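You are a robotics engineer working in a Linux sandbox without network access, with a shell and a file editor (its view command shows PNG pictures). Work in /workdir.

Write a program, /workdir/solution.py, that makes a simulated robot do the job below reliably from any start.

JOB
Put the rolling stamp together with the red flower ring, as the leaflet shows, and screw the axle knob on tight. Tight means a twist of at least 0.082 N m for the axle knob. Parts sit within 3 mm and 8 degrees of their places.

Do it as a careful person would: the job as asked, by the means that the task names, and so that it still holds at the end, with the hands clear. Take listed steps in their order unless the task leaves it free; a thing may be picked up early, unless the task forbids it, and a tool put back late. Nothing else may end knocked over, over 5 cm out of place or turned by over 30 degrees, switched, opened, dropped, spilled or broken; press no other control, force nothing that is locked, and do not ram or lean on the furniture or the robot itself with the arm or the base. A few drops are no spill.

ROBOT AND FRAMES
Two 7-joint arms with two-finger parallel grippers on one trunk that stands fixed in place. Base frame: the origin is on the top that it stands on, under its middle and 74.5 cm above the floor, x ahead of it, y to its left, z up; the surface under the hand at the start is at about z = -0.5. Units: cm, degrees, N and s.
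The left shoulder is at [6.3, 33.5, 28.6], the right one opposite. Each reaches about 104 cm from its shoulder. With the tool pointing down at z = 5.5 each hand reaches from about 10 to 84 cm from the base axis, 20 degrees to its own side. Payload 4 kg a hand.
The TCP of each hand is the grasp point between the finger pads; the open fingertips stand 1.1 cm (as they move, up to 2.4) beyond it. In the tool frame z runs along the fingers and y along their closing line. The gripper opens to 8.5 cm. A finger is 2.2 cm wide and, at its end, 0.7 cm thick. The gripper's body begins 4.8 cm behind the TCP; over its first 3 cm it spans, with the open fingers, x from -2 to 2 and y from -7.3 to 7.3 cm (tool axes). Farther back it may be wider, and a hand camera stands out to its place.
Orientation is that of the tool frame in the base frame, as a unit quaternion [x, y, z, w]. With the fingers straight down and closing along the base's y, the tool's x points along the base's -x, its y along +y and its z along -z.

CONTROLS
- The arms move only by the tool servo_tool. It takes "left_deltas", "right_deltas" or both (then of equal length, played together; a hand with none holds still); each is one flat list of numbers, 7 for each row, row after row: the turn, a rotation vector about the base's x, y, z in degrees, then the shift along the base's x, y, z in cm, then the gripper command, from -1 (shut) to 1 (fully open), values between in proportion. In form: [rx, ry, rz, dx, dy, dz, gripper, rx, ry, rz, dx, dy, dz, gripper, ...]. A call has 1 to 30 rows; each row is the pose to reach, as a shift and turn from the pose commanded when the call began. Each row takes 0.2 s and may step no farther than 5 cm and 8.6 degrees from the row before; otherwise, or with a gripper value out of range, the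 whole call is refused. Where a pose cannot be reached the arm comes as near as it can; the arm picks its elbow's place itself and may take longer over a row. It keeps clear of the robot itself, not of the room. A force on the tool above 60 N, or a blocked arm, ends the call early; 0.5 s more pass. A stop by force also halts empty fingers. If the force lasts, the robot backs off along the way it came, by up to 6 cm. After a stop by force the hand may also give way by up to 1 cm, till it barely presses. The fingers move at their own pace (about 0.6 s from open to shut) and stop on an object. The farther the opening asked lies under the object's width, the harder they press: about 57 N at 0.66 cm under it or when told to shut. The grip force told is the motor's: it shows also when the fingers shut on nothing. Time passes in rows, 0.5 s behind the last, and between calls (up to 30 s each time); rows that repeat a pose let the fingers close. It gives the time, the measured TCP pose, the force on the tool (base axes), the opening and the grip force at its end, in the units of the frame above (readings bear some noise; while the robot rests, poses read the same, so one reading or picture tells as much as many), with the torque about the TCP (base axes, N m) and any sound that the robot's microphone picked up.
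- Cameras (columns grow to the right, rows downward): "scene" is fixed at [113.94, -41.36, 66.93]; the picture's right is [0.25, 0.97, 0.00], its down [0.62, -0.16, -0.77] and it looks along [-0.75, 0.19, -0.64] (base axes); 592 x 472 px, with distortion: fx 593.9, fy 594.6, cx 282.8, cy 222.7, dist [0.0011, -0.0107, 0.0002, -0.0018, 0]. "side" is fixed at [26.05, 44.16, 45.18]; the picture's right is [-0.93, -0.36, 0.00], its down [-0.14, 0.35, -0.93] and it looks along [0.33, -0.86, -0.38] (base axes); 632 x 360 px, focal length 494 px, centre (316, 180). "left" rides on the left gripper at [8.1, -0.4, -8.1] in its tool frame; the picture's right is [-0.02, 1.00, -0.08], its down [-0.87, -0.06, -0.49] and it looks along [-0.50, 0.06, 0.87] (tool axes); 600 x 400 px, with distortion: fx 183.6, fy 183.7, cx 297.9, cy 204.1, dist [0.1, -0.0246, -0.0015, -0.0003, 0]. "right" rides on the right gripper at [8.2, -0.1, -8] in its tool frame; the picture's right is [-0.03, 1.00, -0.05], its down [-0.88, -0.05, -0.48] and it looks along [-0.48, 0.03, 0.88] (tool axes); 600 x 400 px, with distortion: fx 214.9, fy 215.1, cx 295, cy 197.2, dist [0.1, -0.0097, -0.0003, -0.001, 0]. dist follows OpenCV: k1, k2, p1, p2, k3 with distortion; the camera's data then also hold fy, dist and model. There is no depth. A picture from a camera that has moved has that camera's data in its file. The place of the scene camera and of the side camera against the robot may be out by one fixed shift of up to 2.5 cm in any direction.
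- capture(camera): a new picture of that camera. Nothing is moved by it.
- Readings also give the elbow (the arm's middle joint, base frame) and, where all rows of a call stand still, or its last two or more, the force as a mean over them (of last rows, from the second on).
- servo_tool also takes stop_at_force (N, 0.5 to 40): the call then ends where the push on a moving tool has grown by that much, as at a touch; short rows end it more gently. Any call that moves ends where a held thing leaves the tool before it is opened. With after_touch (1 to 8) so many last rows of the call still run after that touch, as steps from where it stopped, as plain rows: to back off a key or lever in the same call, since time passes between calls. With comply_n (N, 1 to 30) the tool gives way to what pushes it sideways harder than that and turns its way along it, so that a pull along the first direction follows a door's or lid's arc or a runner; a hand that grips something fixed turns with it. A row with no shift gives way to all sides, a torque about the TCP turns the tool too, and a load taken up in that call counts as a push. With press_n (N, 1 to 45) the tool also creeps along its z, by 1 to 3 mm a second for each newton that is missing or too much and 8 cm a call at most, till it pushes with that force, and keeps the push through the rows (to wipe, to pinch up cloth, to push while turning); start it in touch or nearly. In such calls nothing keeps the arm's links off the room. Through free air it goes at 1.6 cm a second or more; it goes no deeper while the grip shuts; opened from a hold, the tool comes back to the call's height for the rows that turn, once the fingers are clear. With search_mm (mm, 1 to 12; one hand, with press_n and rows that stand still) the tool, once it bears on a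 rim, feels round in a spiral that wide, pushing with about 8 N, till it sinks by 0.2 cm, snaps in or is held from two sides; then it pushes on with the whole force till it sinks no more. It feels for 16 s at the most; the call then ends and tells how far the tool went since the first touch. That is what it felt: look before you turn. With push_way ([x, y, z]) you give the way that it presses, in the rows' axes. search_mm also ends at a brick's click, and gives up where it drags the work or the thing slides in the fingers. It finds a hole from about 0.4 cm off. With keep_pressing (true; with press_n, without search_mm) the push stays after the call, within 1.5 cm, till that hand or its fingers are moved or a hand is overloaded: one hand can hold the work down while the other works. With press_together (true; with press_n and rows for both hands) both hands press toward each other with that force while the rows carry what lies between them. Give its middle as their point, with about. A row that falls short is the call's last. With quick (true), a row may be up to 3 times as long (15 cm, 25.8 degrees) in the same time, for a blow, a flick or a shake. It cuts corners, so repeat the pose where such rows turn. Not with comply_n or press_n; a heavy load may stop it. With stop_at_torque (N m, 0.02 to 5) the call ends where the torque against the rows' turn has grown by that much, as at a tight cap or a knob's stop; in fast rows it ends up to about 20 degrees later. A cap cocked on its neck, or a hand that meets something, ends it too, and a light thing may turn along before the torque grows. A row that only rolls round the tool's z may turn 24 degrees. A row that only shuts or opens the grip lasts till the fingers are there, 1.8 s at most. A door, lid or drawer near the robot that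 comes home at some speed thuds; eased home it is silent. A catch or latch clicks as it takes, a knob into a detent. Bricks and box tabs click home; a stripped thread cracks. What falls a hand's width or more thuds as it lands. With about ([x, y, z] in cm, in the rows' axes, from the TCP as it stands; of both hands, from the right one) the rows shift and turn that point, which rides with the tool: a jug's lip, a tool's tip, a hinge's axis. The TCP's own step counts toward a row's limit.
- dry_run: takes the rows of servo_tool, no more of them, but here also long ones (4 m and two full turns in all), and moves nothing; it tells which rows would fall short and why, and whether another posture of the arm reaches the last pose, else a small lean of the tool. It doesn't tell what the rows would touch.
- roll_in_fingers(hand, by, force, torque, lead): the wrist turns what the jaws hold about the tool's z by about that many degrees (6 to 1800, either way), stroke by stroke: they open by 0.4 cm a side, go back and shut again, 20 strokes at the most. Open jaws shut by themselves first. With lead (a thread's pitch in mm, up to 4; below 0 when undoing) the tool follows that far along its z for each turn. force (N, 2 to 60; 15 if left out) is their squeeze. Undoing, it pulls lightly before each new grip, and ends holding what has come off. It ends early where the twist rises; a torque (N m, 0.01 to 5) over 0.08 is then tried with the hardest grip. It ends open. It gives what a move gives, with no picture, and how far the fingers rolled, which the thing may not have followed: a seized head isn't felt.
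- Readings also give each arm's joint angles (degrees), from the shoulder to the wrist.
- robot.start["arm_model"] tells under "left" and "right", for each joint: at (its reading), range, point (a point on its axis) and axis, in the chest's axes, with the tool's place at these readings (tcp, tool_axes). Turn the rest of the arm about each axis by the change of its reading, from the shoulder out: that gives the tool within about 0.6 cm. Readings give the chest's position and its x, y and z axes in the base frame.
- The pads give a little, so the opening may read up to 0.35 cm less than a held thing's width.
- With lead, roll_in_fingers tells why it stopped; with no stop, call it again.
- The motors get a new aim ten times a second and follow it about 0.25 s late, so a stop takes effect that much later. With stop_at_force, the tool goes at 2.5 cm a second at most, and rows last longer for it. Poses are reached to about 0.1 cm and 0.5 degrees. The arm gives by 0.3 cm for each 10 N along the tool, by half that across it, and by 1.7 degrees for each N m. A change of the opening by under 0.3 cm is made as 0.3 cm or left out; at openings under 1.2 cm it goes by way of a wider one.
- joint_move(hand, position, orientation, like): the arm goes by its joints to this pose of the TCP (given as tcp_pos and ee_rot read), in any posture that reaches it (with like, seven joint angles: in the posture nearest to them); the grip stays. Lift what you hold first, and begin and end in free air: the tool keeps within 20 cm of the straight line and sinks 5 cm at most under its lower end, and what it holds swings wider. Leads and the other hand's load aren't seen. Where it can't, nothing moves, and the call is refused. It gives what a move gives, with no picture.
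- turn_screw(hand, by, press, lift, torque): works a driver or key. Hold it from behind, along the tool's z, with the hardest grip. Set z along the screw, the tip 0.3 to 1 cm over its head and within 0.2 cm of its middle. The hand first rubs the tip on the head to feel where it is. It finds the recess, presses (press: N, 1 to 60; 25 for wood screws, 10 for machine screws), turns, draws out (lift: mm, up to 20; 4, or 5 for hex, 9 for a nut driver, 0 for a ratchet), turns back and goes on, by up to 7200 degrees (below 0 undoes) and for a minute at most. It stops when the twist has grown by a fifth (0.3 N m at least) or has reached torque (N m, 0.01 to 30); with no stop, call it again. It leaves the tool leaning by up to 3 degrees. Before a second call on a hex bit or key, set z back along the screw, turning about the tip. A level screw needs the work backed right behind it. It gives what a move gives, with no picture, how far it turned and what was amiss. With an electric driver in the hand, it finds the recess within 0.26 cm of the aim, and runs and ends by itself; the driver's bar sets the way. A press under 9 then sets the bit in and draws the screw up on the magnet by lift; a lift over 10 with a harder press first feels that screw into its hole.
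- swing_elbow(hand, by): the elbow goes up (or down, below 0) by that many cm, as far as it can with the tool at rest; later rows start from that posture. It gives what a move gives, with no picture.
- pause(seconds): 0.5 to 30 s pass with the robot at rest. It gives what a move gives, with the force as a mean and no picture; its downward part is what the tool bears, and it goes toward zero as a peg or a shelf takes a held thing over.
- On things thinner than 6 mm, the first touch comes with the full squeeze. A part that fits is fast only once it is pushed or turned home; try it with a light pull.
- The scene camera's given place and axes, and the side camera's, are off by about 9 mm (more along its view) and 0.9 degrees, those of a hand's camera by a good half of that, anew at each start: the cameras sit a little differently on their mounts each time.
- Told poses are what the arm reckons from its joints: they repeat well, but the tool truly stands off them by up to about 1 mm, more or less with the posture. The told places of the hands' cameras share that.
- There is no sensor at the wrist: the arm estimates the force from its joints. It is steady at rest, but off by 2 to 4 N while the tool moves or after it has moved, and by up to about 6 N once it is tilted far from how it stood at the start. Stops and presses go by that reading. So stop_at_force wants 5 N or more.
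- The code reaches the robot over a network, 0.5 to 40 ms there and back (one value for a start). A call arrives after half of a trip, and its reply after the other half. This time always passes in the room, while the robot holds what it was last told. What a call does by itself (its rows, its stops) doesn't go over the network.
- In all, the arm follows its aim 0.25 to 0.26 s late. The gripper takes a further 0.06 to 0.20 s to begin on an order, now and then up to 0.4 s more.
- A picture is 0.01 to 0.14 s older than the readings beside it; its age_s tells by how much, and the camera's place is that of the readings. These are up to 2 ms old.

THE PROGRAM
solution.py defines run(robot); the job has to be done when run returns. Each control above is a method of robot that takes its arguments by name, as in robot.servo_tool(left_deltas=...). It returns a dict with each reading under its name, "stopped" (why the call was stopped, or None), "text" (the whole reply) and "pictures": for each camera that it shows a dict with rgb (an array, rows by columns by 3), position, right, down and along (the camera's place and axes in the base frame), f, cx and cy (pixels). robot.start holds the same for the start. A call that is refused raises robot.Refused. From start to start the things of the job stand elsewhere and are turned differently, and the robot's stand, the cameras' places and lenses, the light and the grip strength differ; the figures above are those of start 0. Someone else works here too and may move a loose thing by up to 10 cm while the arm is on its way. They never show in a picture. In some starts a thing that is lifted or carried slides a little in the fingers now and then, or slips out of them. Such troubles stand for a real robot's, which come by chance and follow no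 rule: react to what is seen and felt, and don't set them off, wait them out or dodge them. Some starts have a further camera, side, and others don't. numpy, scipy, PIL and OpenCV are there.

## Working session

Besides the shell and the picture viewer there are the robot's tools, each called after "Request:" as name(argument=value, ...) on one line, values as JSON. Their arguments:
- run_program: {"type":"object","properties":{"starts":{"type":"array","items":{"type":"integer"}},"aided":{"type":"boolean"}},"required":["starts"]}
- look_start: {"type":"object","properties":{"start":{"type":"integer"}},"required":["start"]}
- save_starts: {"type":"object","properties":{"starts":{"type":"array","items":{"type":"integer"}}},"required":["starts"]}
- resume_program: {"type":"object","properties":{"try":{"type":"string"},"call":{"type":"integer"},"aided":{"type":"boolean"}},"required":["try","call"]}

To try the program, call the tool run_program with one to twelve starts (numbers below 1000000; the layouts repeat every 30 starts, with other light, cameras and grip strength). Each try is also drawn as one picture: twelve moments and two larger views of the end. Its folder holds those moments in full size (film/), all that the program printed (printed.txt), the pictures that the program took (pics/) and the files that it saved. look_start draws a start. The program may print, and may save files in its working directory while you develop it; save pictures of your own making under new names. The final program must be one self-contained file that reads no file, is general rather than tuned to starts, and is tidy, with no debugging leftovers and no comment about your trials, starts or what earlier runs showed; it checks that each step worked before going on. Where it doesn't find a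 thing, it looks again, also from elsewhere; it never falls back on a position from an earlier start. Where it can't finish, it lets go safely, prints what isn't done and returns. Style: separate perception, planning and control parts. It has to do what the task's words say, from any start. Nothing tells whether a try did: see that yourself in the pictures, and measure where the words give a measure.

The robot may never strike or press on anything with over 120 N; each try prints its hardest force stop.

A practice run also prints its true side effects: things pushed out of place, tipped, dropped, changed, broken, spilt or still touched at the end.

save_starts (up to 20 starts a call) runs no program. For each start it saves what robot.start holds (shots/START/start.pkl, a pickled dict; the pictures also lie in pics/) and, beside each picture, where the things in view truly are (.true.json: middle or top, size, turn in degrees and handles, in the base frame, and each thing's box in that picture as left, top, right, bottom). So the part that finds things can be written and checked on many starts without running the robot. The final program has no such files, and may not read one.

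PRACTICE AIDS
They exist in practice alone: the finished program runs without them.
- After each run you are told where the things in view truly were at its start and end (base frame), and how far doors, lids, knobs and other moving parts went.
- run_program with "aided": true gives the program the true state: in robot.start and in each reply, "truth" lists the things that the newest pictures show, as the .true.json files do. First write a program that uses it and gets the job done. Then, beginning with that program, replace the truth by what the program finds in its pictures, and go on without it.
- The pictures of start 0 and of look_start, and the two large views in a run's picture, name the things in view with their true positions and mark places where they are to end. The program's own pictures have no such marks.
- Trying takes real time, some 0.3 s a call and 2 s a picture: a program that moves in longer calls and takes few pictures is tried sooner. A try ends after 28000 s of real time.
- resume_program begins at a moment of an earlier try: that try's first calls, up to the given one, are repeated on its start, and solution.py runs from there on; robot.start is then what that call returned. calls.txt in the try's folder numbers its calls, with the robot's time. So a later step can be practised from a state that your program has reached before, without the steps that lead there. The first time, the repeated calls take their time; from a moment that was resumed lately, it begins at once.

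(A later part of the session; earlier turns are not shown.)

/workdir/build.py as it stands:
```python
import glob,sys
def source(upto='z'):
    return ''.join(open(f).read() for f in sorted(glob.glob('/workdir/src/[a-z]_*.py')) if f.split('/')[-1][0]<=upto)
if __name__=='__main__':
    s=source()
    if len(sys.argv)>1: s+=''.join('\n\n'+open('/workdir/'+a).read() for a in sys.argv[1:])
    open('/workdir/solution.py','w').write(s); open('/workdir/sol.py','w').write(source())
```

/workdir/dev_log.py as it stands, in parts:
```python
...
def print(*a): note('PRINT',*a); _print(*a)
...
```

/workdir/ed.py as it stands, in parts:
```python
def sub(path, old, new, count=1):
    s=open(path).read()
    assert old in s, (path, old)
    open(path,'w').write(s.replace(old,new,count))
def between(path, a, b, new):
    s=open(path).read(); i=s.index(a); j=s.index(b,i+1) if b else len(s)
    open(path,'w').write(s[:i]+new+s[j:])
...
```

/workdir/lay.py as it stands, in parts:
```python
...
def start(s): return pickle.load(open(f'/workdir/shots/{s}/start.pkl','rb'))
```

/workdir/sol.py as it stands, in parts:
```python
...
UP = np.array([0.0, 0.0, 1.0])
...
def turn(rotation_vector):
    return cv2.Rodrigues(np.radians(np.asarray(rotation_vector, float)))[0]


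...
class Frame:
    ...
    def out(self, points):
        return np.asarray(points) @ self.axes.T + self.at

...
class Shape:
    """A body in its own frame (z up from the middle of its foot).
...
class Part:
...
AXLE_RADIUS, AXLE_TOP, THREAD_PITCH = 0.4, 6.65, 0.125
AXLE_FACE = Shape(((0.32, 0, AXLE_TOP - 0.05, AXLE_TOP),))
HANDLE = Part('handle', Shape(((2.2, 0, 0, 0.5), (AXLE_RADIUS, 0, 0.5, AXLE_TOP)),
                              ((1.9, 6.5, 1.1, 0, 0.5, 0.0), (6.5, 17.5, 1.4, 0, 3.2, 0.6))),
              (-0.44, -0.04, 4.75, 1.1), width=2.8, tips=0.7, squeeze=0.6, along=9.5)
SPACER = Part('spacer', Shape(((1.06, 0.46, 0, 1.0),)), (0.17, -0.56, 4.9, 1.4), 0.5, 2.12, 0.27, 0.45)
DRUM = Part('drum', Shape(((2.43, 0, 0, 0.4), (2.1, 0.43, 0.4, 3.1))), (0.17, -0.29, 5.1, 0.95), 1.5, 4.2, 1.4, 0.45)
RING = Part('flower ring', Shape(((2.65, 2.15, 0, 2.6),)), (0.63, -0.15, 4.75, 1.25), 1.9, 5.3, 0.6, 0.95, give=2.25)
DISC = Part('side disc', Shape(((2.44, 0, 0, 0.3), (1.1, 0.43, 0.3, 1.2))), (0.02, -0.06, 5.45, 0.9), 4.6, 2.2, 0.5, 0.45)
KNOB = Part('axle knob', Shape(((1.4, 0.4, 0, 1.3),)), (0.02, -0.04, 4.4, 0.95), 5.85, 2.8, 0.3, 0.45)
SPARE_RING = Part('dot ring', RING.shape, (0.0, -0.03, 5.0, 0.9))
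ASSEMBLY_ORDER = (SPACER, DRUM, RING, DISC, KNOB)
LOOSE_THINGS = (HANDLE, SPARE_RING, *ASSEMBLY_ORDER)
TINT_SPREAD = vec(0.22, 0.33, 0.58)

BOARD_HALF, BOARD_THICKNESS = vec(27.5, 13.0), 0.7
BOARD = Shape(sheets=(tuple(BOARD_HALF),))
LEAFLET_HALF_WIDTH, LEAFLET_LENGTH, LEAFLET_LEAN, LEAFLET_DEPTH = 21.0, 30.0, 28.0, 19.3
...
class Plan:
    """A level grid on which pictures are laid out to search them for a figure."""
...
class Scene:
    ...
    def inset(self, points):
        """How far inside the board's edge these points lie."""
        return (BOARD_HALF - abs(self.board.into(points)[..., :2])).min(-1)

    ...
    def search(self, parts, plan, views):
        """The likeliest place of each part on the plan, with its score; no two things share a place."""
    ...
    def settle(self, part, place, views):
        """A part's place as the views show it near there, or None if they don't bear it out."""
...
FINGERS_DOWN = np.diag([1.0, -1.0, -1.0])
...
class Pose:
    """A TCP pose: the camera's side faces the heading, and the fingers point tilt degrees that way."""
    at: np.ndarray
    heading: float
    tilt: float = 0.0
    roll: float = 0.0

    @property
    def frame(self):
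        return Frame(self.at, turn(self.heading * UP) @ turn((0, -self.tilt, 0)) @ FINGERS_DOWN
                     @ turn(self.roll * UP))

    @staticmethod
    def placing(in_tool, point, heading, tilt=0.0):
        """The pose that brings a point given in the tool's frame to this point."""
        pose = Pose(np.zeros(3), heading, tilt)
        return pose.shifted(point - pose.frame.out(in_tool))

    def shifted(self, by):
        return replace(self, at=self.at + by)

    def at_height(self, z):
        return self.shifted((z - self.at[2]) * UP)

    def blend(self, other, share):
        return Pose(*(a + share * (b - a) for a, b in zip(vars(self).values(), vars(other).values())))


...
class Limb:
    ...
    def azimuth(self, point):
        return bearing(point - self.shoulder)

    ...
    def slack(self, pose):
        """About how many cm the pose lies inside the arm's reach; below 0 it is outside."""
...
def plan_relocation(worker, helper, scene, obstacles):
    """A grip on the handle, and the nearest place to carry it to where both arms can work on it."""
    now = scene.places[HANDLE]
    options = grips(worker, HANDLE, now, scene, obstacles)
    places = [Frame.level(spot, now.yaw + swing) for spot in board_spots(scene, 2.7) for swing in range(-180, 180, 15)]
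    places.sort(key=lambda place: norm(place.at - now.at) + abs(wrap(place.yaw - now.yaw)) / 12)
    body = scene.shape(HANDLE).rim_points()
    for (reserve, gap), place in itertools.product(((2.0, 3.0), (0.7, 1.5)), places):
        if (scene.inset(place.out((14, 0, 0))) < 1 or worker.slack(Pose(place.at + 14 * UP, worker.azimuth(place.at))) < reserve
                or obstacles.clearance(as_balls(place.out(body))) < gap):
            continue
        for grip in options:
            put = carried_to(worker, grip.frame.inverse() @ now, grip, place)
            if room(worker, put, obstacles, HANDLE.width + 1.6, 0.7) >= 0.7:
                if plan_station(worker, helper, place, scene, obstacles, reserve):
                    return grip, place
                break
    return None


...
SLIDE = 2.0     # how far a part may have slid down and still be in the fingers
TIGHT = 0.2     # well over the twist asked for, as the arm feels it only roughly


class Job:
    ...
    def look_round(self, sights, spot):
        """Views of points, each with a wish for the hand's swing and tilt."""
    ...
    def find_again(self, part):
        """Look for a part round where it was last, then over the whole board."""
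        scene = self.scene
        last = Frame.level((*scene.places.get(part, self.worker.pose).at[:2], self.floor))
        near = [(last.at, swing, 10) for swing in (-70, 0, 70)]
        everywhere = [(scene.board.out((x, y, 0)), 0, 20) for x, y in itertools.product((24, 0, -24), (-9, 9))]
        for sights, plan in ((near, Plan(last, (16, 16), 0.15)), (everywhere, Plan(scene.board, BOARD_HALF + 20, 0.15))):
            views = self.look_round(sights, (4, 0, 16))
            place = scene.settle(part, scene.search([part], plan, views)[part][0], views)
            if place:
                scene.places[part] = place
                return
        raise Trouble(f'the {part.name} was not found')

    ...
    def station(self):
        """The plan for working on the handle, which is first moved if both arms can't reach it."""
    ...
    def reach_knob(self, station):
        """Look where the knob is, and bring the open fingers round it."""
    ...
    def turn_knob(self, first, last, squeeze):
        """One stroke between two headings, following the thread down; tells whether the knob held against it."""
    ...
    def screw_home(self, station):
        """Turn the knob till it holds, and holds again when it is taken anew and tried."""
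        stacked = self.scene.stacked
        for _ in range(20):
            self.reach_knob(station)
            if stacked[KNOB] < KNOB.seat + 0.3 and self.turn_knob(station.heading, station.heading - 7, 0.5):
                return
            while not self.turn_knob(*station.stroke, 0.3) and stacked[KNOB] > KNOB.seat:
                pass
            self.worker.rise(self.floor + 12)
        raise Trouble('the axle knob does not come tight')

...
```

Request:
resume_program(try="033_start99", call=286, aided=true)

```text
start 99: the program ran to its end; ended at 733 s after 144 calls; force stops 0; side effects: roller handle is still touched; picture: runs/034_start99/film.png
truly, at the start (base frame, cm): roller handle middle [51.2, 24.1, 3.7], turned -147.0 degrees; spacer middle [65.7, 26.5, 0.9], turned 113.0 degrees; roller drum middle [71.4, 36.0, 1.9], turned -125.0 degrees; flower ring middle [34.1, 29.6, 1.7], turned 38.0 degrees; side disc middle [54.1, 10.7, 1.0], turned 56.0 degrees; axle knob middle [51.0, 32.9, 1.0], turned 131.0 degrees; rolling stamp leaflet middle [53.8, -5.0, 13.0], turned -174.0 degrees; project board middle [54.3, 22.2, 0.0], turned -172.0 degrees
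truly, at the end (base frame, cm): roller handle middle [60.2, 26.0, 3.7], turned -120.0 degrees; spacer middle [64.0, 32.7, 1.4], turned 118.0 degrees; roller drum middle [64.0, 32.6, 3.4], turned -129.0 degrees; flower ring middle [64.0, 32.6, 3.6], turned 92.0 degrees; side disc middle [64.0, 32.7, 5.6], turned 85.0 degrees; axle knob middle [64.0, 32.7, 6.9], turned 139.0 degrees; project board middle [54.3, 22.2, 0.0], turned -172.0 degrees; dot ring middle [72.1, 17.5, 1.7], turned -172.0 degrees; rolling stamp leaflet middle [53.8, -5.0, 13.0], turned -174.0 degrees
Pose(at=array([63.56, 32.57,  8.99]), heading=np.float64(14.250046809296203), tilt=0.0, roll=0.0) [[ 0.97  0.25  0.  ]
 [ 0.25 -0.97  0.  ]
 [ 0.    0.   -1.  ]] [[ 0.97  0.25  0.  ]
 [ 0.25 -0.97  0.  ]
 [ 0.    0.   -1.  ]]
7/1row/s1 0.12(0.15,0.00) 0.02(0.15,0.00) 0.09(0.00,0.00) 0.07(0.18,-0.00) 0.07(0.16,0.00) 0.04(0.21,0.00)
7/1row/s0 0.10(0.13,0.46) 0.04(-0.01,0.46) 0.08(0.15,0.23) -0.01(0.03,0.46) 0.11(0.05,0.00) 0.06(0.03,0.00)
6/6rows/s0 0.08(0.07,0.00) 0.08(0.09,0.00) 0.06(0.06,-0.00) 0.07(0.05,0.00) 0.04(-0.07,0.47) 0.05(0.17,-0.11)
4/8rows/s0 0.11(0.06,0.46) 0.11(0.06,0.00) 0.07(0.12,0.00) 0.10(0.07,0.46) 0.15(0.15,0.46) 0.12(0.21,0.00)
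3/1row/s0 0.15(0.18,0.46) 0.15(0.18,0.46) 0.15(0.10,0.57) 0.12(0.22,0.68) 0.14(0.26,0.00) 0.13(0.12,0.00)
15/2rows/s0 -0.03S(0.05,-0.46) 0.42(0.32,0.57) 0.05S(0.07,0.00) 0.01S(0.11,0.00) 0.29(0.30,0.69) -0.09S(0.01,0.00)
```

```bash
cd /workdir && cat src/c_vision.py && sed -n 42,75p src/e_planning.py && python build.py && awk 'length>120{print FILENAME": "FNR": "length}' src/*.py; python -m pyflakes solution.py 2>&1 | head
```

```text
# ======================================================================================
# Perception: pictures, outlines and fits
# ======================================================================================

def nearest(image, pixels):
    index = np.rint(pixels).astype(int)
    return image[np.clip(index[..., 1], 0, image.shape[0] - 1), np.clip(index[..., 0], 0, image.shape[1] - 1)]


def blur(image, pixels):
    return cv2.GaussianBlur(image, (0, 0), pixels)


class Mount:
    """How a camera truly sits against its told place: a turn and a shift in its own axes."""

    def __init__(self):
        self.error = np.zeros(6)


class View:
    """A picture with its camera, and a map of the direction and distinctness of its edges."""

    def __init__(self, picture, mount=None, tool=None, opening=None):
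        u, _, v = np.linalg.svd(np.array([picture['right'], picture['down'], picture['along']]).T)
        self.told = Frame(np.array(picture['position'], float), u @ v)
        self.focal = vec(picture['f'], picture.get('fy', picture['f']))
        self.centre = vec(picture['cx'], picture['cy'])
        self.distortion = picture.get('dist', np.zeros(5))
        self.mount = mount or Mount()
        self.tool = tool
        self.doubt = 2.5 if tool is None else 0.9   # how far off, in cm, it may place a thing
        self.rgb = blur(np.asarray(picture['rgb'], np.float32), 0.7)
        self.tones = np.log(self.rgb + 25)
        self.edges = self._edge_map()
        self.clear = np.ones(self.rgb.shape[:2], np.uint8)
        self.clear[:3] = self.clear[-3:] = self.clear[:, :3] = self.clear[:, -3:] = 0
        if tool is not None:
            self._mask_fingers(opening)

    @property
    def camera(self):
        return self.told @ Frame(self.mount.error[3:], turn(self.mount.error[:3]))

    def project(self, points):
        """Pixels of these points; far outside the picture for those the lens does not cover."""
        local = self.camera.into(points)
        depth = np.maximum(local[..., 2], 1e-3)
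        x, y = local[..., 0] / depth, local[..., 1] / depth
        k1, k2, p1, p2, k3 = self.distortion
        r2 = np.minimum(x * x + y * y, 3.5)
        gain = 1 + r2 * (k1 + r2 * (k2 + r2 * k3))
        bent = np.stack([x * gain + 2 * p1 * x * y + p2 * (r2 + 2 * x * x),
                         y * gain + 2 * p2 * x * y + p1 * (r2 + 2 * y * y)], -1)
        return np.clip(bent * self.focal + self.centre, -5000, 5000)

    def normals(self, points, tangents):
        """Pixels of these edge points, and the unit normals of the edges there."""
        pixels = self.project(points)
        along = self.project(points + 0.02 * tangents) - pixels
        along /= norm(along)[..., None] + 1e-9
        return pixels, along[..., ::-1] * (1, -1)

    def scale(self, point):
        """Pixels for each cm at this point."""
        return self.focal[0] / max(self.camera.into(point)[2], 1.0)

    def sees(self, pixels):
        return nearest(self.clear, pixels) > 0

    def hide(self, points):
        """Leave out of all searches what lies within these points."""
        cv2.fillConvexPoly(self.clear, cv2.convexHull(np.rint(self.project(points)).astype(np.int32)), 0)

    def colours(self, pixels):
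        return np.stack([map_coordinates(self.rgb[..., channel], [pixels[..., 1], pixels[..., 0]],
                                         order=1, mode='nearest') for channel in range(3)], -1)

    def edge_support(self, pixels, normals):
        """1 on a distinct edge with this normal, -1 on one across it, 0 where there is none."""
        edges = nearest(self.edges, pixels)
        nx, ny = normals[..., 0], normals[..., 1]
        return edges[..., 0] * (nx * nx - ny * ny) + edges[..., 1] * 2 * nx * ny

    def _edge_map(self):
        gx, gy = cv2.Scharr(self.tones, -1, 1, 0) / 32, cv2.Scharr(self.tones, -1, 0, 1) / 32
        xx, yy, xy = (gx * gx).sum(2), (gy * gy).sum(2), (gx * gy).sum(2)
        energy = xx + yy
        floor = max(4 * np.median(energy), 0.012 ** 2)
        divisor = np.maximum(energy, 0.6 * cv2.dilate(energy, np.ones((3, 3)))) + floor
        return np.dstack([xx - yy, 2 * xy]) / divisor[..., None]

    def _mask_fingers(self, opening):
        tip, inner = fingertip_reach(opening), opening / 2
        pad = ((-1.2, 1.2), (inner - 0.05, inner + 0.85), (tip - 3.8, tip + 0.1))
        link = ((-1.5, 1.5), (inner - 0.4, inner + 3.3), (tip - 6.5, tip - 3.4))
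        knuckle = ((-2.0, 2.0), (0.0, 7.5), (-8.0, -6.0))
        for box, side in itertools.product((pad, link, knuckle), (1, -1)):
            corners = np.array(list(itertools.product(*(np.linspace(*span, 4) for span in box))))
            self.hide(self.tool.out(corners * (1, side, 1)))


def inside(shape, points):
    """Which of these points, given in the shape's frame, lie in its material."""
    x, y, z = np.moveaxis(points, -1, 0)
    radial = np.hypot(x, y)
    result = np.zeros(z.shape, bool)
    for radius, bore, z0, z1 in shape.tubes:
        result |= (radial < radius - 0.02) & (radial > bore + 0.02) & (z > z0) & (z < z1 - 0.02)
    for x0, x1, half, z0, z1, corner in shape.bars:
        beyond = np.stack([abs(x - (x0 + x1) / 2) - (x1 - x0) / 2, abs(y) - half,
                           abs(z - (z0 + z1) / 2) - (z1 - z0) / 2], -1) + corner + 0.05
        result |= norm(np.maximum(beyond, 0)) <= corner
    return result


def segments(*ends, step=1.0):
    """Points and tangents along straight lines, each given by its two ends."""
    lines = [np.linspace(a, b, int(norm(vec(*b) - a) / step) + 1) for a, b in ends]
    tangents = [np.broadcast_to((line[-1] - line[0]) / norm(line[-1] - line[0]), line.shape) for line in lines]
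    return np.concatenate(lines), np.concatenate(tangents)


def rectangle(half, step):
    corners = [(*(vec(*half) * signs), 0) for signs in ((1, 1), (-1, 1), (-1, -1), (1, -1))]
    return segments(*zip(corners, corners[1:] + corners[:1]), step=step)


def tube_edges(tube, eye, scale):
    """The edges of a tube that face the eye, each as (points, tangents, outward directions)."""
    radius, bore, z0, z1 = tube
    off_axis = norm(eye[:2])
    wall_pixels = scale * (z1 - z0) * off_axis / norm(eye - z1 * UP)
    facing, averted = (z1, z0) if eye[2] > (z0 + z1) / 2 else (z0, z1)
    for r, z, kind in ((radius, facing, 'rim'), (radius, averted, 'foot'), (bore, facing, 'bore')):
        angles = np.linspace(0, 2 * np.pi, int(min(max(2.5 * r * scale, 16), 72)), endpoint=False)
        outward = np.stack([np.cos(angles), np.sin(angles), 0 * angles], -1)
        wall_seen = outward @ eye > radius
        keep = {'rim': ~wall_seen | (wall_pixels > 4), 'foot': wall_seen,
                'bore': np.full(len(angles), bore > 0)}[kind]
        yield r * outward[keep] + z * UP, np.cross(UP, outward[keep]), outward[keep], kind == 'bore'
    if off_axis > radius and wall_pixels > 4:
        heights = np.linspace(z0, z1, int(min(wall_pixels / 2.5, 20)) + 2)[1:-1, None]
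        for side in (1, -1):
            outward = way(bearing(eye) + side * np.degrees(np.arccos(radius / off_axis)))
            ones = np.ones_like(heights)
            yield radius * outward + heights * UP, ones * UP, ones * outward, False


def bar_edges(bar, eye):
    """The two long edges of a bar as the eye sees them."""
    x0, x1, half, z0, z1, corner = bar
    angles = np.radians(np.arange(5, 360, 10))
    outward = np.stack([0 * angles, np.cos(angles), np.sin(angles)], -1)
    section = (np.sign(outward) * (0, half - corner, (z1 - z0) / 2 - corner) + corner * outward
               + (z0 + z1) / 2 * UP)
    sight = np.arctan2(section[:, 1] - eye[1], eye[2] - section[:, 2])
    steps = np.arange(x0 + corner + 0.4, x1 - corner, 0.4)[:, None]
    ones = np.ones_like(steps)
    for k in (sight.argmin(), sight.argmax()):
        sideways = vec(0, np.sign(section[k, 1]), 0)
        yield section[k] + steps * (1, 0, 0), ones * (1, 0, 0), ones * sideways, False


def sheet_edges(half, eye):
    """The edges of a flat top whose side faces are hidden from the eye."""
    points, tangents = rectangle(half, 1.0)
    outward = np.cross(tangents, UP)
    keep = ((eye - points) * outward).sum(1) < 0
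    yield points[keep], tangents[keep], outward[keep], False


@dataclass
class Outline:
    """Points on the edges of a shape that a view shows, in the shape's frame."""
    points: np.ndarray
    tangents: np.ndarray
    outward: np.ndarray
    group: np.ndarray       # edges of one group grow or shrink together

    @staticmethod
    def of(shape, place, view):
        eye = place.into(view.camera.at)
        scale = view.scale(place.out(shape.height / 2 * UP))
        solids = ([tube_edges(tube, eye, scale) for tube in shape.tubes]
                  + [bar_edges(bar, eye) for bar in shape.bars]
                  + [sheet_edges(half, eye) for half in shape.sheets])
        edges = [(points, tangents, outward, np.full(len(points), 2 * k + is_bore))
                 for k, solid in enumerate(solids) for points, tangents, outward, is_bore in solid]
        whole = Outline(*(np.concatenate(column) for column in zip(*edges)))
        rays = (eye - whole.points) / norm(eye - whole.points)[:, None]
        marched = whole.points[:, None] + np.arange(0.08, 9, 0.12)[:, None] * rays[:, None]
        return whole.only(~inside(shape, marched).any(1))

    def only(self, keep):
        return Outline(self.points[keep], self.tangents[keep], self.outward[keep], self.group[keep])

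    def seen(self, place, view):
        return view.normals(place.out(self.points), self.tangents @ place.axes.T)


def support(shape, place, view, least=0.5):
    """How well the picture's edges bear out the shape at this place, from about 0 to 1."""
    pixels, normals = Outline.of(shape, place, view).seen(place, view)
    seen = view.sees(pixels)
    return (view.edge_support(pixels, normals) * seen).sum() / max(seen.sum(), least * len(seen), 1)


def best_shift(view, pixels, normals, reach):
    """The shift in the picture, up to reach pixels, that lays an outline best on its edges."""
    steps = np.arange(-int(reach), int(reach) + 1)
    shifts = np.stack(np.meshgrid(steps, steps), -1)
    moved = pixels + shifts[:, :, None]
    score = (view.edge_support(moved, normals) * view.sees(moved)).mean(-1)
    score = blur(score, 0.7) - 0.05 * (norm(shifts) / max(reach, 1)) ** 2
    return shifts.reshape(-1, 2)[score.argmax()]


def find_edges(view, pixels, normals, reach):
    """The nearby edge along each normal: its pixel, and its weight (0 where there is none)."""
    steps = np.arange(-reach - 0.75, reach + 0.76, 0.25)
    profile = view.colours(pixels[:, None] + steps[:, None] * normals[:, None])
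    slope, steps = norm(profile[:, 6:] - profile[:, :-6]) / 1.5, steps[3:-3]
    peaks = (slope[:, 1:-1] >= slope[:, :-2]) & (slope[:, 1:-1] > slope[:, 2:])
    best = (peaks * slope[:, 1:-1] * np.exp(-(steps[1:-1] / reach) ** 2)).argmax(1) + 1
    before, top, after = (slope[np.arange(len(best)), best + k] for k in (-1, 0, 1))
    offset = steps[best] + 0.125 * np.clip((after - before) / (2 * top - before - after + 1e-6), -1, 1)
    found = pixels + offset[:, None] * normals
    aligned = np.clip(view.edge_support(found, normals) * 1.5, 0, 1)
    return found, peaks.any(1) * view.sees(found) * aligned * top / np.hypot(top, 5.0)


def match(shape, place, view, search, least=0.7):
    """The shift in pixels that lays a shape's outline on the picture's edges, and its support there.

    The support is None where the picture shows less than the least share of the outline.
    """
    pixels, normals = Outline.of(shape, place, view).seen(place, view)
    if view.sees(pixels).mean() < least:
        return np.zeros(2), None
    shift = best_shift(view, pixels, normals, min(search * view.scale(place.at), 35))
    found, weight = find_edges(view, pixels + shift, normals, 2.0)
    gaps = ((found - pixels - shift) * normals).sum(1)
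    shift = shift + np.linalg.lstsq(weight[:, None] * normals, weight * gaps, rcond=1e-3)[0]
    return shift, view.edge_support(pixels + shift, normals)[view.sees(pixels + shift)].mean()


def calibrate(mount, places, views, search):
    """Correct a camera's mount till its views agree on where the parts stand; returns their places."""
    marks = []
    for (k, (part, place)), view in itertools.product(enumerate(places.items()), views):
        shift, borne_out = match(part.shape, place, view, search)
        if (borne_out or 0) > 0.45:
            middle = place.out((4, 0, 1.5) if part is HANDLE else part.shape.height * 0.75 * UP)
            marks.append((k, view, middle, view.project(middle) + shift))

    def misfit(state):
        mount.error, moves = state[:6], state[6:].reshape(-1, 3)
        errors = np.ravel([view.project(middle + moves[k]) - pixel for k, view, middle, pixel in marks]) / 0.5
        return np.r_[errors, state[:6] / 0.6, moves.ravel()]

    state = np.r_[mount.error, np.zeros(3 * len(places))]
    for loss in ('soft_l1', 'cauchy'):
        state = least_squares(misfit, state, loss=loss, f_scale=1.5, max_nfev=25).x
    mount.error = state[:6]
    return {part: place.shifted(move) for (part, place), move in zip(places.items(), state[6:].reshape(-1, 3))}


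def fit(shape, place, views, slack, search=1.2):
    """Move a shape till its outlines lie on the edges of all views.

    slack: the spread of the first guess along and about the axes of the base (3 shifts, 3 turns).
    search: how far off, in cm, an outline is sought in each picture.
    Returns the place, and the support for it in the worst of the views.
    """
    groups = 2 * len(shape.tubes + shape.bars + shape.sheets)
    spread = np.r_[slack, [0.04] * groups]
    state = np.zeros(len(spread))

    def apply(state):
        values = state * spread
        return Frame(place.at + values[:3], turn(values[3:6]) @ place.axes), values[6:]

    def model(outline, moved, growth):
        return moved.out(outline.points + growth[outline.group, None] * outline.outward)

    def misfit(state):
        moved, growth = apply(state)
        errors = np.concatenate([
            ((view.project(model(outline, moved, growth)) - found) * normals).sum(1) * weight
            for view, outline, found, normals, weight in matches]) / noise
        return np.r_[np.sign(errors) * np.sqrt(np.log1p(errors ** 2)), state]

    for shift_reach, edge_reach, noise in ((search, 0, 3.0), (0.2, 2.5, 1.0), (0, 2.0, 0.6), (0, 1.5, 0.5)):
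        moved, growth = apply(state)
        matches = []
        for view in views:
            outline = Outline.of(shape, moved, view)
            found, normals = view.normals(model(outline, moved, growth), outline.tangents @ moved.axes.T)
            weight = view.sees(found)
            if shift_reach:
                reach = min(shift_reach * view.scale(moved.at), 35)
                found = found + best_shift(view, found, normals, reach)
            if edge_reach:
                found, weight = find_edges(view, found, normals, edge_reach)
            matches.append((view, outline, found, normals, weight))
        state = least_squares(misfit, state, method='lm', max_nfev=8 * len(state)).x
    moved, _ = apply(state)
    return moved, min(support(shape, moved, view) for view in views)
def straight(start, goal, step=4.0, turn_step=8.0):
    """Poses from start (left out) to goal, no farther apart than the steps."""
    turning = abs(goal.roll - start.roll) + np.hypot(goal.heading - start.heading, goal.tilt - start.tilt)
    count = int(max(norm(goal.at - start.at) / step, turning / turn_step) - 1e-6) + 1
    return [start.blend(goal, k / count) for k in range(1, count + 1)]


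def hand_balls(opening):
    """The hand as balls (x, y, z, radius) in the tool's frame."""
    tip, inner = fingertip_reach(opening), opening / 2
    half = [(x, inner + 0.4, tip - back, 0.45) for x in (-0.7, 0, 0.7) for back in (0.45, 1.3, 2.2, 3.1)]
    half += [(0, inner + 1.5, tip - 5.1, 1.8), (0, 4.2 + opening / 8, -7.0, 2.2), (5.5, 2.5, -15.5, 3)]
    middle = [(0, 0, -10.5, 4.3), (8.4, 0, -9.0, 3.0), (-5.3, 0, -8.8, 3.0), (0, 0, -17, 4.8), (0, 0, -24, 5)]
    return np.array(half + [(x, -y, z, r) for x, y, z, r in half] + middle)


class Limb:
    """The geometry of one arm that keeps its elbow up."""

    def __init__(self, shoulder, hand):
        self.shoulder = shoulder
        self.rest = self.raised(self.azimuth(hand), REST_DISTANCE)

    def raised(self, azimuth, distance, tilt=0.0):
        """A pose high over the table, this way from the shoulder."""
        return self.within_reach(Pose(self.shoulder + distance * way(azimuth), azimuth, tilt).at_height(HIGH))

    def azimuth(self, point):
        return bearing(point - self.shoulder)

    def distance(self, point):
        return norm((point - self.shoulder)[:2])

    def joints(self, tool):
src/b_things.py: 61: 122
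src/e_planning.py: 343: 128
src/h_job.py: 133: 121
python3.13: No module named pyflakes
```

```bash
cd /workdir && cp -r src src_033 && python - <<'E'
from ed import *
sub(H,"""        stacked = self.scene.stacked
        for _ in range(20):
            self.reach_knob(station)
            if stacked[KNOB] < KNOB.seat + 0.3 and self.turn_knob(station.heading, station.heading - 7, 0.5):
                return
""","""        stacked = self.scene.stacked
        try_from = max(station.heading, station.stroke[1] + TRY_TURN)
        for _ in range(20):
            self.reach_knob(station)
            if stacked[KNOB] < KNOB.seat + 0.3 and self.turn_knob(try_from, try_from - TRY_TURN, 0.5):
                return
""")
sub(H,"""TIGHT = 0.2     # well over the twist asked for, as the arm feels it only roughly
""","""TIGHT = 0.2     # well over the twist asked for, as the arm feels it only roughly
TRY_TURN = 30   # the twist rises and falls as the fingers slide round a tight knob: this far it peaks once
""")
sub(H,"""        for sights, plan in ((near, Plan(last, (16, 16), 0.15)), (everywhere, Plan(scene.board, BOARD_HALF + 20, 0.15))):
            views = self.look_round(sights, (4, 0, 16))
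            place = scene.settle(part, scene.search([part], plan, views)[part][0], views)
""","""        for sights, middle, half in ((near, last, (16, 16)), (everywhere, scene.board, BOARD_HALF + 20)):
            views = self.look_round(sights, (4, 0, 16))
            guess, _ = scene.search([part], Plan(middle, half, 0.15), views)[part]
            place = scene.settle(part, guess, views)
""")
sub(P,"""        if (scene.inset(place.out((14, 0, 0))) < 1 or worker.slack(Pose(place.at + 14 * UP, worker.azimuth(place.at))) < reserve
                or obstacles""","""        if (scene.inset(place.out((14, 0, 0))) < 1
                or worker.slack(Pose(place.at + 14 * UP, worker.azimuth(place.at))) < reserve
                or obstacles""")
between(B,"HANDLE = Part('handle'","ASSEMBLY_ORDER","""HANDLE = Part('handle', Shape(((2.2, 0, 0, 0.5), (AXLE_RADIUS, 0, 0.5, AXLE_TOP)),
                              ((1.9, 6.5, 1.1, 0, 0.5, 0.0), (6.5, 17.5, 1.4, 0, 3.2, 0.6))),
              tint=(-0.44, -0.04, 4.75, 1.1), width=2.8, tips=0.7, squeeze=0.6, along=9.5)
SPACER = Part('spacer', Shape(((1.06, 0.46, 0, 1.0),)),
              tint=(0.17, -0.56, 4.9, 1.4), seat=0.5, width=2.12, tips=0.27, squeeze=0.45)
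DRUM = Part('drum', Shape(((2.43, 0, 0, 0.4), (2.1, 0.43, 0.4, 3.1))),
            tint=(0.17, -0.29, 5.1, 0.95), seat=1.5, width=4.2, tips=1.4, squeeze=0.45)
RING = Part('flower ring', Shape(((2.65, 2.15, 0, 2.6),)),
            tint=(0.63, -0.15, 4.75, 1.25), seat=1.9, width=5.3, tips=0.6, squeeze=0.95, give=2.25)
DISC = Part('side disc', Shape(((2.44, 0, 0, 0.3), (1.1, 0.43, 0.3, 1.2))),
            tint=(0.02, -0.06, 5.45, 0.9), seat=4.6, width=2.2, tips=0.5, squeeze=0.45)
KNOB = Part('axle knob', Shape(((1.4, 0.4, 0, 1.3),)),
            tint=(0.02, -0.04, 4.4, 0.95), seat=5.85, width=2.8, tips=0.3, squeeze=0.45)
SPARE_RING = Part('dot ring', RING.shape, tint=(0.0, -0.03, 5.0, 0.9))
""")
E
cat ed.py; sed -n 50,75p src/b_things.py; grep -n "roll" src/*.py | grep -v "np.roll\|rolling"
python - <<'E'
import ast,re
s=open('/workdir/sol.py').read()
t=ast.parse(s)
names=set()
for n in ast.walk(t):
    if isinstance(n,(ast.FunctionDef,ast.ClassDef)): names.add(n.name)
    if isinstance(n,ast.Name): names.add(n.id)
    if isinstance(n,ast.arg): names.add(n.arg)
for n in sorted(names):
    if len(re.findall(r'\b'+n+r'\b',s))<2: print('once:',n)
for f in ast.walk(t):
    if isinstance(f,ast.FunctionDef):
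        st={n.id for n in ast.walk(f) if isinstance(n,ast.Name) and isinstance(n.ctx,ast.Store)}|{a.arg for a in f.args.args}
        ld={n.id for n in ast.walk(f) if isinstance(n,ast.Name) and isinstance(n.ctx,ast.Load)}
        u=st-ld-{'_','self'}
        if u: print(f.name,u)
E
```

```text
def sub(path, old, new, count=1):
    s=open(path).read()
    assert old in s, (path, old)
    open(path,'w').write(s.replace(old,new,count))
def between(path, a, b, new):
    s=open(path).read(); i=s.index(a); j=s.index(b,i+1) if b else len(s)
    open(path,'w').write(s[:i]+new+s[j:])
A,B,C,D,P,G,H=['/workdir/src/'+n+'.py' for n in 'a_head b_things c_vision d_search e_planning g_control h_job'.split()]
L='/workdir/dev_log.py'
    along: float = 0.0      # how far from its axis, along x, it is taken


AXLE_RADIUS, AXLE_TOP, THREAD_PITCH = 0.4, 6.65, 0.125
AXLE_FACE = Shape(((0.32, 0, AXLE_TOP - 0.05, AXLE_TOP),))
HANDLE = Part('handle', Shape(((2.2, 0, 0, 0.5), (AXLE_RADIUS, 0, 0.5, AXLE_TOP)),
                              ((1.9, 6.5, 1.1, 0, 0.5, 0.0), (6.5, 17.5, 1.4, 0, 3.2, 0.6))),
              tint=(-0.44, -0.04, 4.75, 1.1), width=2.8, tips=0.7, squeeze=0.6, along=9.5)
SPACER = Part('spacer', Shape(((1.06, 0.46, 0, 1.0),)),
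              tint=(0.17, -0.56, 4.9, 1.4), seat=0.5, width=2.12, tips=0.27, squeeze=0.45)
DRUM = Part('drum', Shape(((2.43, 0, 0, 0.4), (2.1, 0.43, 0.4, 3.1))),
            tint=(0.17, -0.29, 5.1, 0.95), seat=1.5, width=4.2, tips=1.4, squeeze=0.45)
RING = Part('flower ring', Shape(((2.65, 2.15, 0, 2.6),)),
            tint=(0.63, -0.15, 4.75, 1.25), seat=1.9, width=5.3, tips=0.6, squeeze=0.95, give=2.25)
DISC = Part('side disc', Shape(((2.44, 0, 0, 0.3), (1.1, 0.43, 0.3, 1.2))),
            tint=(0.02, -0.06, 5.45, 0.9), seat=4.6, width=2.2, tips=0.5, squeeze=0.45)
KNOB = Part('axle knob', Shape(((1.4, 0.4, 0, 1.3),)),
            tint=(0.02, -0.04, 4.4, 0.95), seat=5.85, width=2.8, tips=0.3, squeeze=0.45)
SPARE_RING = Part('dot ring', RING.shape, tint=(0.0, -0.03, 5.0, 0.9))
ASSEMBLY_ORDER = (SPACER, DRUM, RING, DISC, KNOB)
LOOSE_THINGS = (HANDLE, SPARE_RING, *ASSEMBLY_ORDER)
TINT_SPREAD = vec(0.22, 0.33, 0.58)

BOARD_HALF, BOARD_THICKNESS = vec(27.5, 13.0), 0.7
BOARD = Shape(sheets=(tuple(BOARD_HALF),))
LEAFLET_HALF_WIDTH, LEAFLET_LENGTH, LEAFLET_LEAN, LEAFLET_DEPTH = 21.0, 30.0, 28.0, 19.3
src/e_planning.py:19:    roll: float = 0.0
src/e_planning.py:24:                     @ turn(self.roll * UP))
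src/e_planning.py:44:    turning = abs(goal.roll - start.roll) + np.hypot(goal.heading - start.heading, goal.tilt - start.tilt)
src/e_planning.py:90:                   (140 - abs(pose.heading - pose.roll - azimuth)) / 2)
once: Exception
once: __add__
once: __matmul__
once: bool
once: getattr
once: reversed
once: str
```

```bash
cd /workdir && python - <<'E'
from ed import *
sub(P,"""    tilt: float = 0.0
    roll: float = 0.0
""","""    tilt: float = 0.0
""")
sub(P,"""turn((0, -self.tilt, 0)) @ FINGERS_DOWN
                     @ turn(self.roll * UP))""","""turn((0, -self.tilt, 0)) @ FINGERS_DOWN)""")
sub(P,"turning = abs(goal.roll - start.roll) + np.hypot","turning = np.hypot")
sub(P,"pose.heading - pose.roll - azimuth","pose.heading - azimuth")
E
python build.py dev_log.py && python -c "import sol" && awk 'length>120{print FILENAME": "FNR": "length}' src/*.py; df -h /workdir | tail -1; du -sh runs
```

```text
/dev/vda        252G  6.3G   75G   8% /
4.7G	runs
```

Request:
run_program(starts=[99,103,104,105,106,107,108,109,110,111,112,113], aided=true)

```text
start 99: the program ran to its end; ended at 502 s after 256 calls; force stops 0; side effects: none; picture: runs/035_start99/film.png
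truly, at the start (base frame, cm): roller handle middle [51.2, 24.1, 3.7], turned -147.0 degrees; spacer middle [65.7, 26.5, 0.9], turned 113.0 degrees; roller drum middle [71.4, 36.0, 1.9], turned -125.0 degrees; flower ring middle [34.1, 29.6, 1.7], turned 38.0 degrees; side disc middle [54.1, 10.7, 1.0], turned 56.0 degrees; axle knob middle [51.0, 32.9, 1.0], turned 131.0 degrees; rolling stamp leaflet middle [53.8, -5.0, 13.0], turned -174.0 degrees; project board middle [54.3, 22.2, 0.0], turned -172.0 degrees
truly, at the end (base frame, cm): roller handle middle [51.5, 23.5, 3.7], turned -146.0 degrees; spacer middle [57.8, 27.7, 1.4], turned 96.0 degrees; roller drum middle [57.8, 27.7, 3.4], turned -148.0 degrees; flower ring middle [57.8, 27.7, 3.6], turned 69.0 degrees; side disc middle [57.9, 27.7, 5.6], turned 64.0 degrees; axle knob middle [57.8, 27.8, 6.9], turned 116.0 degrees; rolling stamp leaflet middle [53.8, -5.0, 13.0], turned -174.0 degrees
The stamp is put together and its axle knob is tight.
calls 256 pics 44 clock 501.8 real 1245

start 103: the program ran to its end; ended at 560 s after 291 calls; force stops 0; side effects: none; picture: runs/035_start103/film.png
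truly, at the start (base frame, cm): roller handle middle [25.4, 51.2, 3.9], turned -147.0 degrees; spacer middle [60.8, 63.4, 1.0], turned -123.0 degrees; roller drum middle [32.5, 41.1, 2.1], turned -97.0 degrees; flower ring middle [43.1, 34.8, 1.9], turned -48.0 degrees; side disc middle [22.3, 40.2, 1.1], turned 91.0 degrees; axle knob middle [32.3, 29.9, 1.2], turned -4.0 degrees; rolling stamp leaflet middle [55.5, 15.4, 13.1], turned -150.0 degrees; project board middle [40.3, 46.0, 0.2], turned -153.0 degrees; dot ring middle [58.6, 47.6, 1.9], turned -153.0 degrees
truly, at the end (base frame, cm): roller handle middle [44.7, 53.5, 3.9], turned -115.0 degrees; spacer middle [47.9, 60.4, 1.5], turned -133.0 degrees; roller drum middle [47.9, 60.4, 3.6], turned -52.0 degrees; flower ring middle [47.9, 60.4, 3.8], turned -35.0 degrees; side disc middle [47.9, 60.4, 5.7], turned 87.0 degrees; axle knob middle [47.9, 60.4, 7.1], turned 86.0 degrees; project board middle [40.3, 46.0, 0.2], turned -153.0 degrees; dot ring middle [58.6, 47.6, 1.9], turned -153.0 degrees; rolling stamp leaflet middle [55.5, 15.4, 13.1], turned -150.0 degrees
The stamp is put together and its axle knob is tight.
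calls 291 pics 50 clock 559.8 real 1358

start 104: the program ran to its end; ended at 517 s after 274 calls; force stops 0; side effects: none; picture: runs/035_start104/film.png
truly, at the start (base frame, cm): roller handle middle [36.9, 45.1, 3.4], turned -91.0 degrees; spacer middle [52.8, 45.3, 0.6], turned 149.0 degrees; roller drum middle [43.6, 31.0, 1.6], turned -137.0 degrees; flower ring middle [60.4, 62.0, 1.4], turned 113.0 degrees; side disc middle [27.7, 21.0, 0.7], turned 88.0 degrees; axle knob middle [21.8, 27.8, 0.7], turned -90.0 degrees; dot ring middle [61.2, 48.3, 1.4], turned -143.0 degrees; project board middle [43.4, 43.7, -0.3], turned -143.0 degrees; rolling stamp leaflet middle [54.9, 10.7, 12.7], turned -137.0 degrees
truly, at the end (base frame, cm): roller handle middle [37.0, 45.0, 3.4], turned -91.0 degrees; spacer middle [37.1, 52.6, 1.1], turned 173.0 degrees; roller drum middle [37.2, 52.6, 3.1], turned -98.0 degrees; flower ring middle [37.2, 52.6, 3.3], turned 117.0 degrees; side disc middle [37.2, 52.7, 5.3], turned 147.0 degrees; axle knob middle [37.2, 52.7, 6.6], turned -38.0 degrees; project board middle [43.3, 43.7, -0.3], turned -143.0 degrees; rolling stamp leaflet middle [54.9, 10.7, 12.7], turned -137.0 degrees; dot ring middle [61.1, 48.3, 1.4], turned -143.0 degrees
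The stamp is put together and its axle knob is tight.
calls 274 pics 50 clock 516.9 real 1238

start 105: the program ran to its end; ended at 506 s after 272 calls; force stops 0; side effects: none; picture: runs/035_start105/film.png
truly, at the start (base frame, cm): roller handle middle [64.0, 12.8, 4.0], turned 17.0 degrees; spacer middle [84.8, 15.1, 1.2], turned -123.0 degrees; roller drum middle [50.4, 29.7, 2.2], turned -48.0 degrees; flower ring middle [61.1, 22.5, 2.0], turned 142.0 degrees; side disc middle [45.9, 11.0, 1.3], turned 125.0 degrees; axle knob middle [53.7, 4.7, 1.3], turned -167.0 degrees; rolling stamp leaflet middle [60.4, -10.5, 13.2], turned -179.0 degrees; project board middle [62.4, 16.6, 0.3], turned 178.0 degrees
truly, at the end (base frame, cm): roller handle middle [48.6, 18.6, 4.0], turned -47.0 degrees; spacer middle [43.4, 24.2, 1.7], turned -80.0 degrees; roller drum middle [43.4, 24.3, 3.7], turned -15.0 degrees; flower ring middle [43.4, 24.2, 3.9], turned 166.0 degrees; side disc middle [43.4, 24.3, 5.9], turned 173.0 degrees; axle knob middle [43.4, 24.3, 7.2], turned -114.0 degrees; rolling stamp leaflet middle [60.4, -10.5, 13.2], turned -179.0 degrees
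The stamp is put together and its axle knob is tight.
calls 272 pics 49 clock 506.4 real 1117

start 106: the program ran to its end; ended at 595 s after 317 calls; force stops 0; side effects: none; picture: runs/035_start106/film.png
truly, at the start (base frame, cm): roller handle middle [77.0, -20.3, 3.8], turned 134.0 degrees; spacer middle [66.8, -25.4, 0.9], turned -44.0 degrees; roller drum middle [58.8, -3.8, 2.0], turned -84.0 degrees; flower ring middle [60.3, -27.8, 1.8], turned -109.0 degrees; side disc middle [42.7, 6.8, 0.9], turned -179.0 degrees; axle knob middle [58.1, -19.6, 1.1], turned 18.0 degrees; rolling stamp leaflet middle [49.1, -44.8, 13.0], turned 149.0 degrees; project board middle [61.5, -17.0, 0.1], turned 152.0 degrees
truly, at the end (base frame, cm): roller handle middle [68.2, -16.7, 3.8], turned 150.0 degrees; spacer middle [74.8, -20.6, 1.4], turned 35.0 degrees; roller drum middle [74.8, -20.6, 3.5], turned -76.0 degrees; flower ring middle [74.9, -20.6, 3.7], turned -83.0 degrees; side disc middle [74.8, -20.6, 5.6], turned -115.0 degrees; axle knob middle [74.8, -20.6, 7.0], turned 42.0 degrees; rolling stamp leaflet middle [49.1, -44.8, 13.0], turned 149.0 degrees; project board middle [61.5, -17.0, 0.1], turned 152.0 degrees
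the right hand did not arrive (stopped in row 7 (right hand): the held thing left the tool; the commanded pose is now the measured one); trying again
the right hand did not arrive (stopped in row 7 (right hand): the held thing left the tool; the commanded pose is now the measured one); trying again
the spacer is not on the axle; trying again
The stamp is put together and its axle knob is tight.
calls 317 pics 64 clock 595.1 real 1272

start 107: the program ran to its end; ended at 508 s after 267 calls; force stops 0; side effects: none; picture: runs/035_start107/film.png
truly, at the start (base frame, cm): roller handle middle [44.8, 29.8, 3.7], turned -102.0 degrees; spacer middle [91.7, 44.4, 0.9], turned -67.0 degrees; roller drum middle [47.8, 12.6, 1.9], turned 21.0 degrees; flower ring middle [69.4, 28.4, 1.7], turned -138.0 degrees; side disc middle [60.1, 41.0, 1.0], turned -129.0 degrees; axle knob middle [70.7, 41.8, 1.0], turned -39.0 degrees; rolling stamp leaflet middle [64.3, 0.0, 13.0], turned -167.0 degrees
truly, at the end (base frame, cm): roller handle middle [48.7, 28.0, 3.7], turned -72.0 degrees; spacer middle [46.4, 35.3, 1.4], turned -50.0 degrees; roller drum middle [46.4, 35.3, 3.4], turned 69.0 degrees; flower ring middle [46.5, 35.3, 3.6], turned -110.0 degrees; side disc middle [46.4, 35.3, 5.6], turned -121.0 degrees; axle knob middle [46.4, 35.3, 6.9], turned -18.0 degrees; rolling stamp leaflet middle [64.3, 0.0, 13.0], turned -167.0 degrees
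The stamp is put together and its axle knob is tight.
calls 267 pics 49 clock 507.7 real 1206

start 108: the program ran to its end; ended at 498 s after 260 calls; force stops 0; side effects: none; picture: runs/035_start108/film.png
truly, at the start (base frame, cm): roller handle middle [50.1, 29.5, 4.0], turned -4.0 degrees; spacer middle [50.9, 8.9, 1.1], turned 154.0 degrees; roller drum middle [72.5, 25.0, 2.2], turned -122.0 degrees; flower ring middle [29.9, 20.9, 1.9], turned -74.0 degrees; side disc middle [35.0, 28.5, 1.2], turned 22.0 degrees; axle knob middle [58.4, 17.0, 1.3], turned -89.0 degrees; rolling stamp leaflet middle [54.1, -10.9, 13.2], turned -176.0 degrees; project board middle [47.7, 17.0, 0.3], turned -177.0 degrees; dot ring middle [65.1, 11.0, 1.9], turned -177.0 degrees
truly, at the end (base frame, cm): roller handle middle [39.7, 20.0, 4.0], turned -126.0 degrees; spacer middle [44.2, 26.3, 1.6], turned -174.0 degrees; roller drum middle [44.2, 26.3, 3.7], turned -110.0 degrees; flower ring middle [44.2, 26.3, 3.8], turned 1.0 degrees; side disc middle [44.2, 26.2, 5.8], turned 66.0 degrees; axle knob middle [44.2, 26.2, 7.2], turned -65.0 degrees; rolling stamp leaflet middle [54.1, -10.9, 13.2], turned -176.0 degrees
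The stamp is put together and its axle knob is tight.
calls 260 pics 46 clock 497.5 real 1152

start 109: the program ran to its end; ended at 515 s after 278 calls; force stops 0; side effects: none; picture: runs/035_start109/film.png
truly, at the start (base frame, cm): roller handle middle [40.4, 22.1, 3.4], turned -31.0 degrees; spacer middle [54.9, 9.3, 0.6], turned -73.0 degrees; roller drum middle [20.7, 28.0, 1.6], turned 122.0 degrees; flower ring middle [65.3, 23.8, 1.4], turned 58.0 degrees; side disc middle [22.2, 9.3, 0.7], turned 150.0 degrees; axle knob middle [68.9, 16.8, 0.7], turned 127.0 degrees; rolling stamp leaflet middle [36.9, -11.5, 12.6], turned 170.0 degrees; project board middle [47.6, 19.3, -0.3], turned 178.0 degrees; dot ring middle [64.4, 11.8, 1.4], turned 178.0 degrees
truly, at the end (base frame, cm): roller handle middle [40.4, 22.1, 3.4], turned -32.0 degrees; spacer middle [33.9, 26.3, 1.1], turned -16.0 degrees; roller drum middle [33.9, 26.2, 3.1], turned -40.0 degrees; flower ring middle [33.9, 26.2, 3.3], turned -111.0 degrees; side disc middle [33.9, 26.2, 5.3], turned 28.0 degrees; axle knob middle [33.9, 26.2, 6.6], turned 170.0 degrees; rolling stamp leaflet middle [36.9, -11.5, 12.6], turned 170.0 degrees
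The stamp is put together and its axle knob is tight.
calls 278 pics 50 clock 515.5 real 1204

start 110: the program ran to its end; ended at 595 s after 329 calls; force stops 0; side effects: none; picture: runs/035_start110/film.png
truly, at the start (base frame, cm): roller handle middle [50.9, -27.2, 3.4], turned 21.0 degrees; spacer middle [55.8, -41.2, 0.6], turned -162.0 degrees; roller drum middle [39.8, -14.2, 1.6], turned -178.0 degrees; flower ring middle [70.5, -36.4, 1.4], turned -145.0 degrees; side disc middle [45.1, -10.2, 0.5], turned -60.0 degrees; axle knob middle [37.1, -36.1, 0.7], turned -113.0 degrees; rolling stamp leaflet middle [29.3, -52.4, 12.6], turned 131.0 degrees; dot ring middle [56.7, -49.4, 1.4], turned 137.0 degrees; project board middle [49.1, -32.7, -0.3], turned 137.0 degrees
truly, at the end (base frame, cm): roller handle middle [45.1, -24.2, 3.4], turned 50.0 degrees; spacer middle [40.2, -30.0, 1.1], turned 172.0 degrees; roller drum middle [40.1, -30.0, 3.1], turned 124.0 degrees; flower ring middle [40.1, -30.1, 3.3], turned -172.0 degrees; side disc middle [40.2, -30.0, 5.3], turned -134.0 degrees; axle knob middle [40.2, -30.0, 6.6], turned 142.0 degrees; rolling stamp leaflet middle [29.3, -52.4, 12.6], turned 131.0 degrees; project board middle [49.1, -32.7, -0.3], turned 137.0 degrees; dot ring middle [56.7, -49.4, 1.4], turned 137.0 degrees
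the right hand did not arrive (stopped in row 9 (right hand): the held thing left the tool; the commanded pose is now the measured one); trying again
the flower ring is not on the axle; trying again
The stamp is put together and its axle knob is tight.
calls 329 pics 69 clock 594.7 real 1201

start 111: the program ran to its end; ended at 554 s after 299 calls; force stops 0; side effects: none; picture: runs/035_start111/film.png
truly, at the start (base frame, cm): roller handle middle [63.4, -19.8, 3.3], turned -165.0 degrees; spacer middle [49.7, -10.6, 0.4], turned 68.0 degrees; roller drum middle [39.1, -19.6, 1.5], turned 25.0 degrees; flower ring middle [51.3, -28.4, 1.2], turned -4.0 degrees; side disc middle [28.5, -14.2, 0.5], turned 67.0 degrees; axle knob middle [38.0, -29.4, 0.6], turned 139.0 degrees; rolling stamp leaflet middle [29.8, -47.8, 12.5], turned 133.0 degrees; dot ring middle [61.5, -42.7, 1.2], turned 139.0 degrees; project board middle [53.3, -26.2, -0.4], turned 139.0 degrees
truly, at the end (base frame, cm): roller handle middle [51.7, -17.0, 3.3], turned 165.0 degrees; spacer middle [59.1, -18.9, 0.9], turned 70.0 degrees; roller drum middle [59.1, -18.9, 3.0], turned 41.0 degrees; flower ring middle [59.1, -18.9, 3.1], turned 27.0 degrees; side disc middle [59.2, -18.9, 5.1], turned 109.0 degrees; axle knob middle [59.1, -18.9, 6.5], turned 178.0 degrees; rolling stamp leaflet middle [30.8, -47.2, 12.5], turned 131.0 degrees; dot ring middle [61.4, -42.7, 1.2], turned 139.0 degrees; project board middle [53.3, -26.2, -0.4], turned 139.0 degrees
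the axle knob has slid in the fingers; trying again
the axle knob has slid in the fingers; trying again
The stamp is put together and its axle knob is tight.
calls 299 pics 56 clock 554.1 real 1356

start 112: the program ran to its end; ended at 541 s after 287 calls; force stops 0; side effects: none; picture: runs/035_start112/film.png
truly, at the start (base frame, cm): roller handle middle [64.4, -23.9, 3.1], turned 134.0 degrees; spacer middle [51.3, -4.3, 0.3], turned -63.0 degrees; roller drum middle [80.1, -27.3, 1.3], turned -179.0 degrees; flower ring middle [66.3, -15.0, 1.1], turned -3.0 degrees; side disc middle [38.3, -1.5, -0.3], turned 115.0 degrees; axle knob middle [52.7, -7.4, 0.4], turned 23.0 degrees; rolling stamp leaflet middle [35.5, -44.8, 12.3], turned 156.0 degrees; project board middle [61.1, -25.7, -0.6], turned 144.0 degrees; dot ring middle [70.9, -41.2, 1.1], turned 144.0 degrees
truly, at the end (base frame, cm): roller handle middle [55.9, -18.8, 3.1], turned 135.0 degrees; spacer middle [61.4, -24.3, 0.8], turned -142.0 degrees; roller drum middle [61.3, -24.2, 2.8], turned -150.0 degrees; flower ring middle [61.4, -24.2, 3.0], turned 2.0 degrees; side disc middle [61.3, -24.2, 5.0], turned 97.0 degrees; axle knob middle [61.3, -24.2, 6.3], turned 24.0 degrees; rolling stamp leaflet middle [35.5, -44.8, 12.3], turned 156.0 degrees; project board middle [61.1, -25.6, -0.6], turned 144.0 degrees
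the handle has been moved; trying again
The stamp is put together and its axle knob is tight.
calls 287 pics 52 clock 541.0 real 1208

start 113: the program ran to its end; ended at 564 s after 307 calls; force stops 0; side effects: none; picture: runs/035_start113/film.png
truly, at the start (base frame, cm): roller handle middle [46.7, 45.0, 3.4], turned 99.0 degrees; spacer middle [50.5, 52.1, 0.5], turned 18.0 degrees; roller drum middle [27.3, 38.9, 1.6], turned 88.0 degrees; flower ring middle [61.8, 62.6, 1.3], turned -36.0 degrees; side disc middle [55.5, 35.9, 0.6], turned -66.0 degrees; axle knob middle [21.1, 30.0, 0.7], turned 90.0 degrees; rolling stamp leaflet middle [64.5, 16.4, 12.6], turned -157.0 degrees; project board middle [45.6, 40.3, -0.3], turned -150.0 degrees
truly, at the end (base frame, cm): roller handle middle [43.4, 30.1, 3.4], turned -123.0 degrees; roller drum middle [47.5, 36.6, 3.1], turned 96.0 degrees; flower ring middle [47.5, 36.5, 3.2], turned -62.0 degrees; side disc middle [47.5, 36.6, 5.2], turned -68.0 degrees; axle knob middle [47.5, 36.6, 6.5], turned 115.0 degrees; project board middle [45.6, 40.3, -0.3], turned -150.0 degrees
The stamp is put together and its axle knob is tight.
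calls 307 pics 57 clock 564.3 real 1276
```

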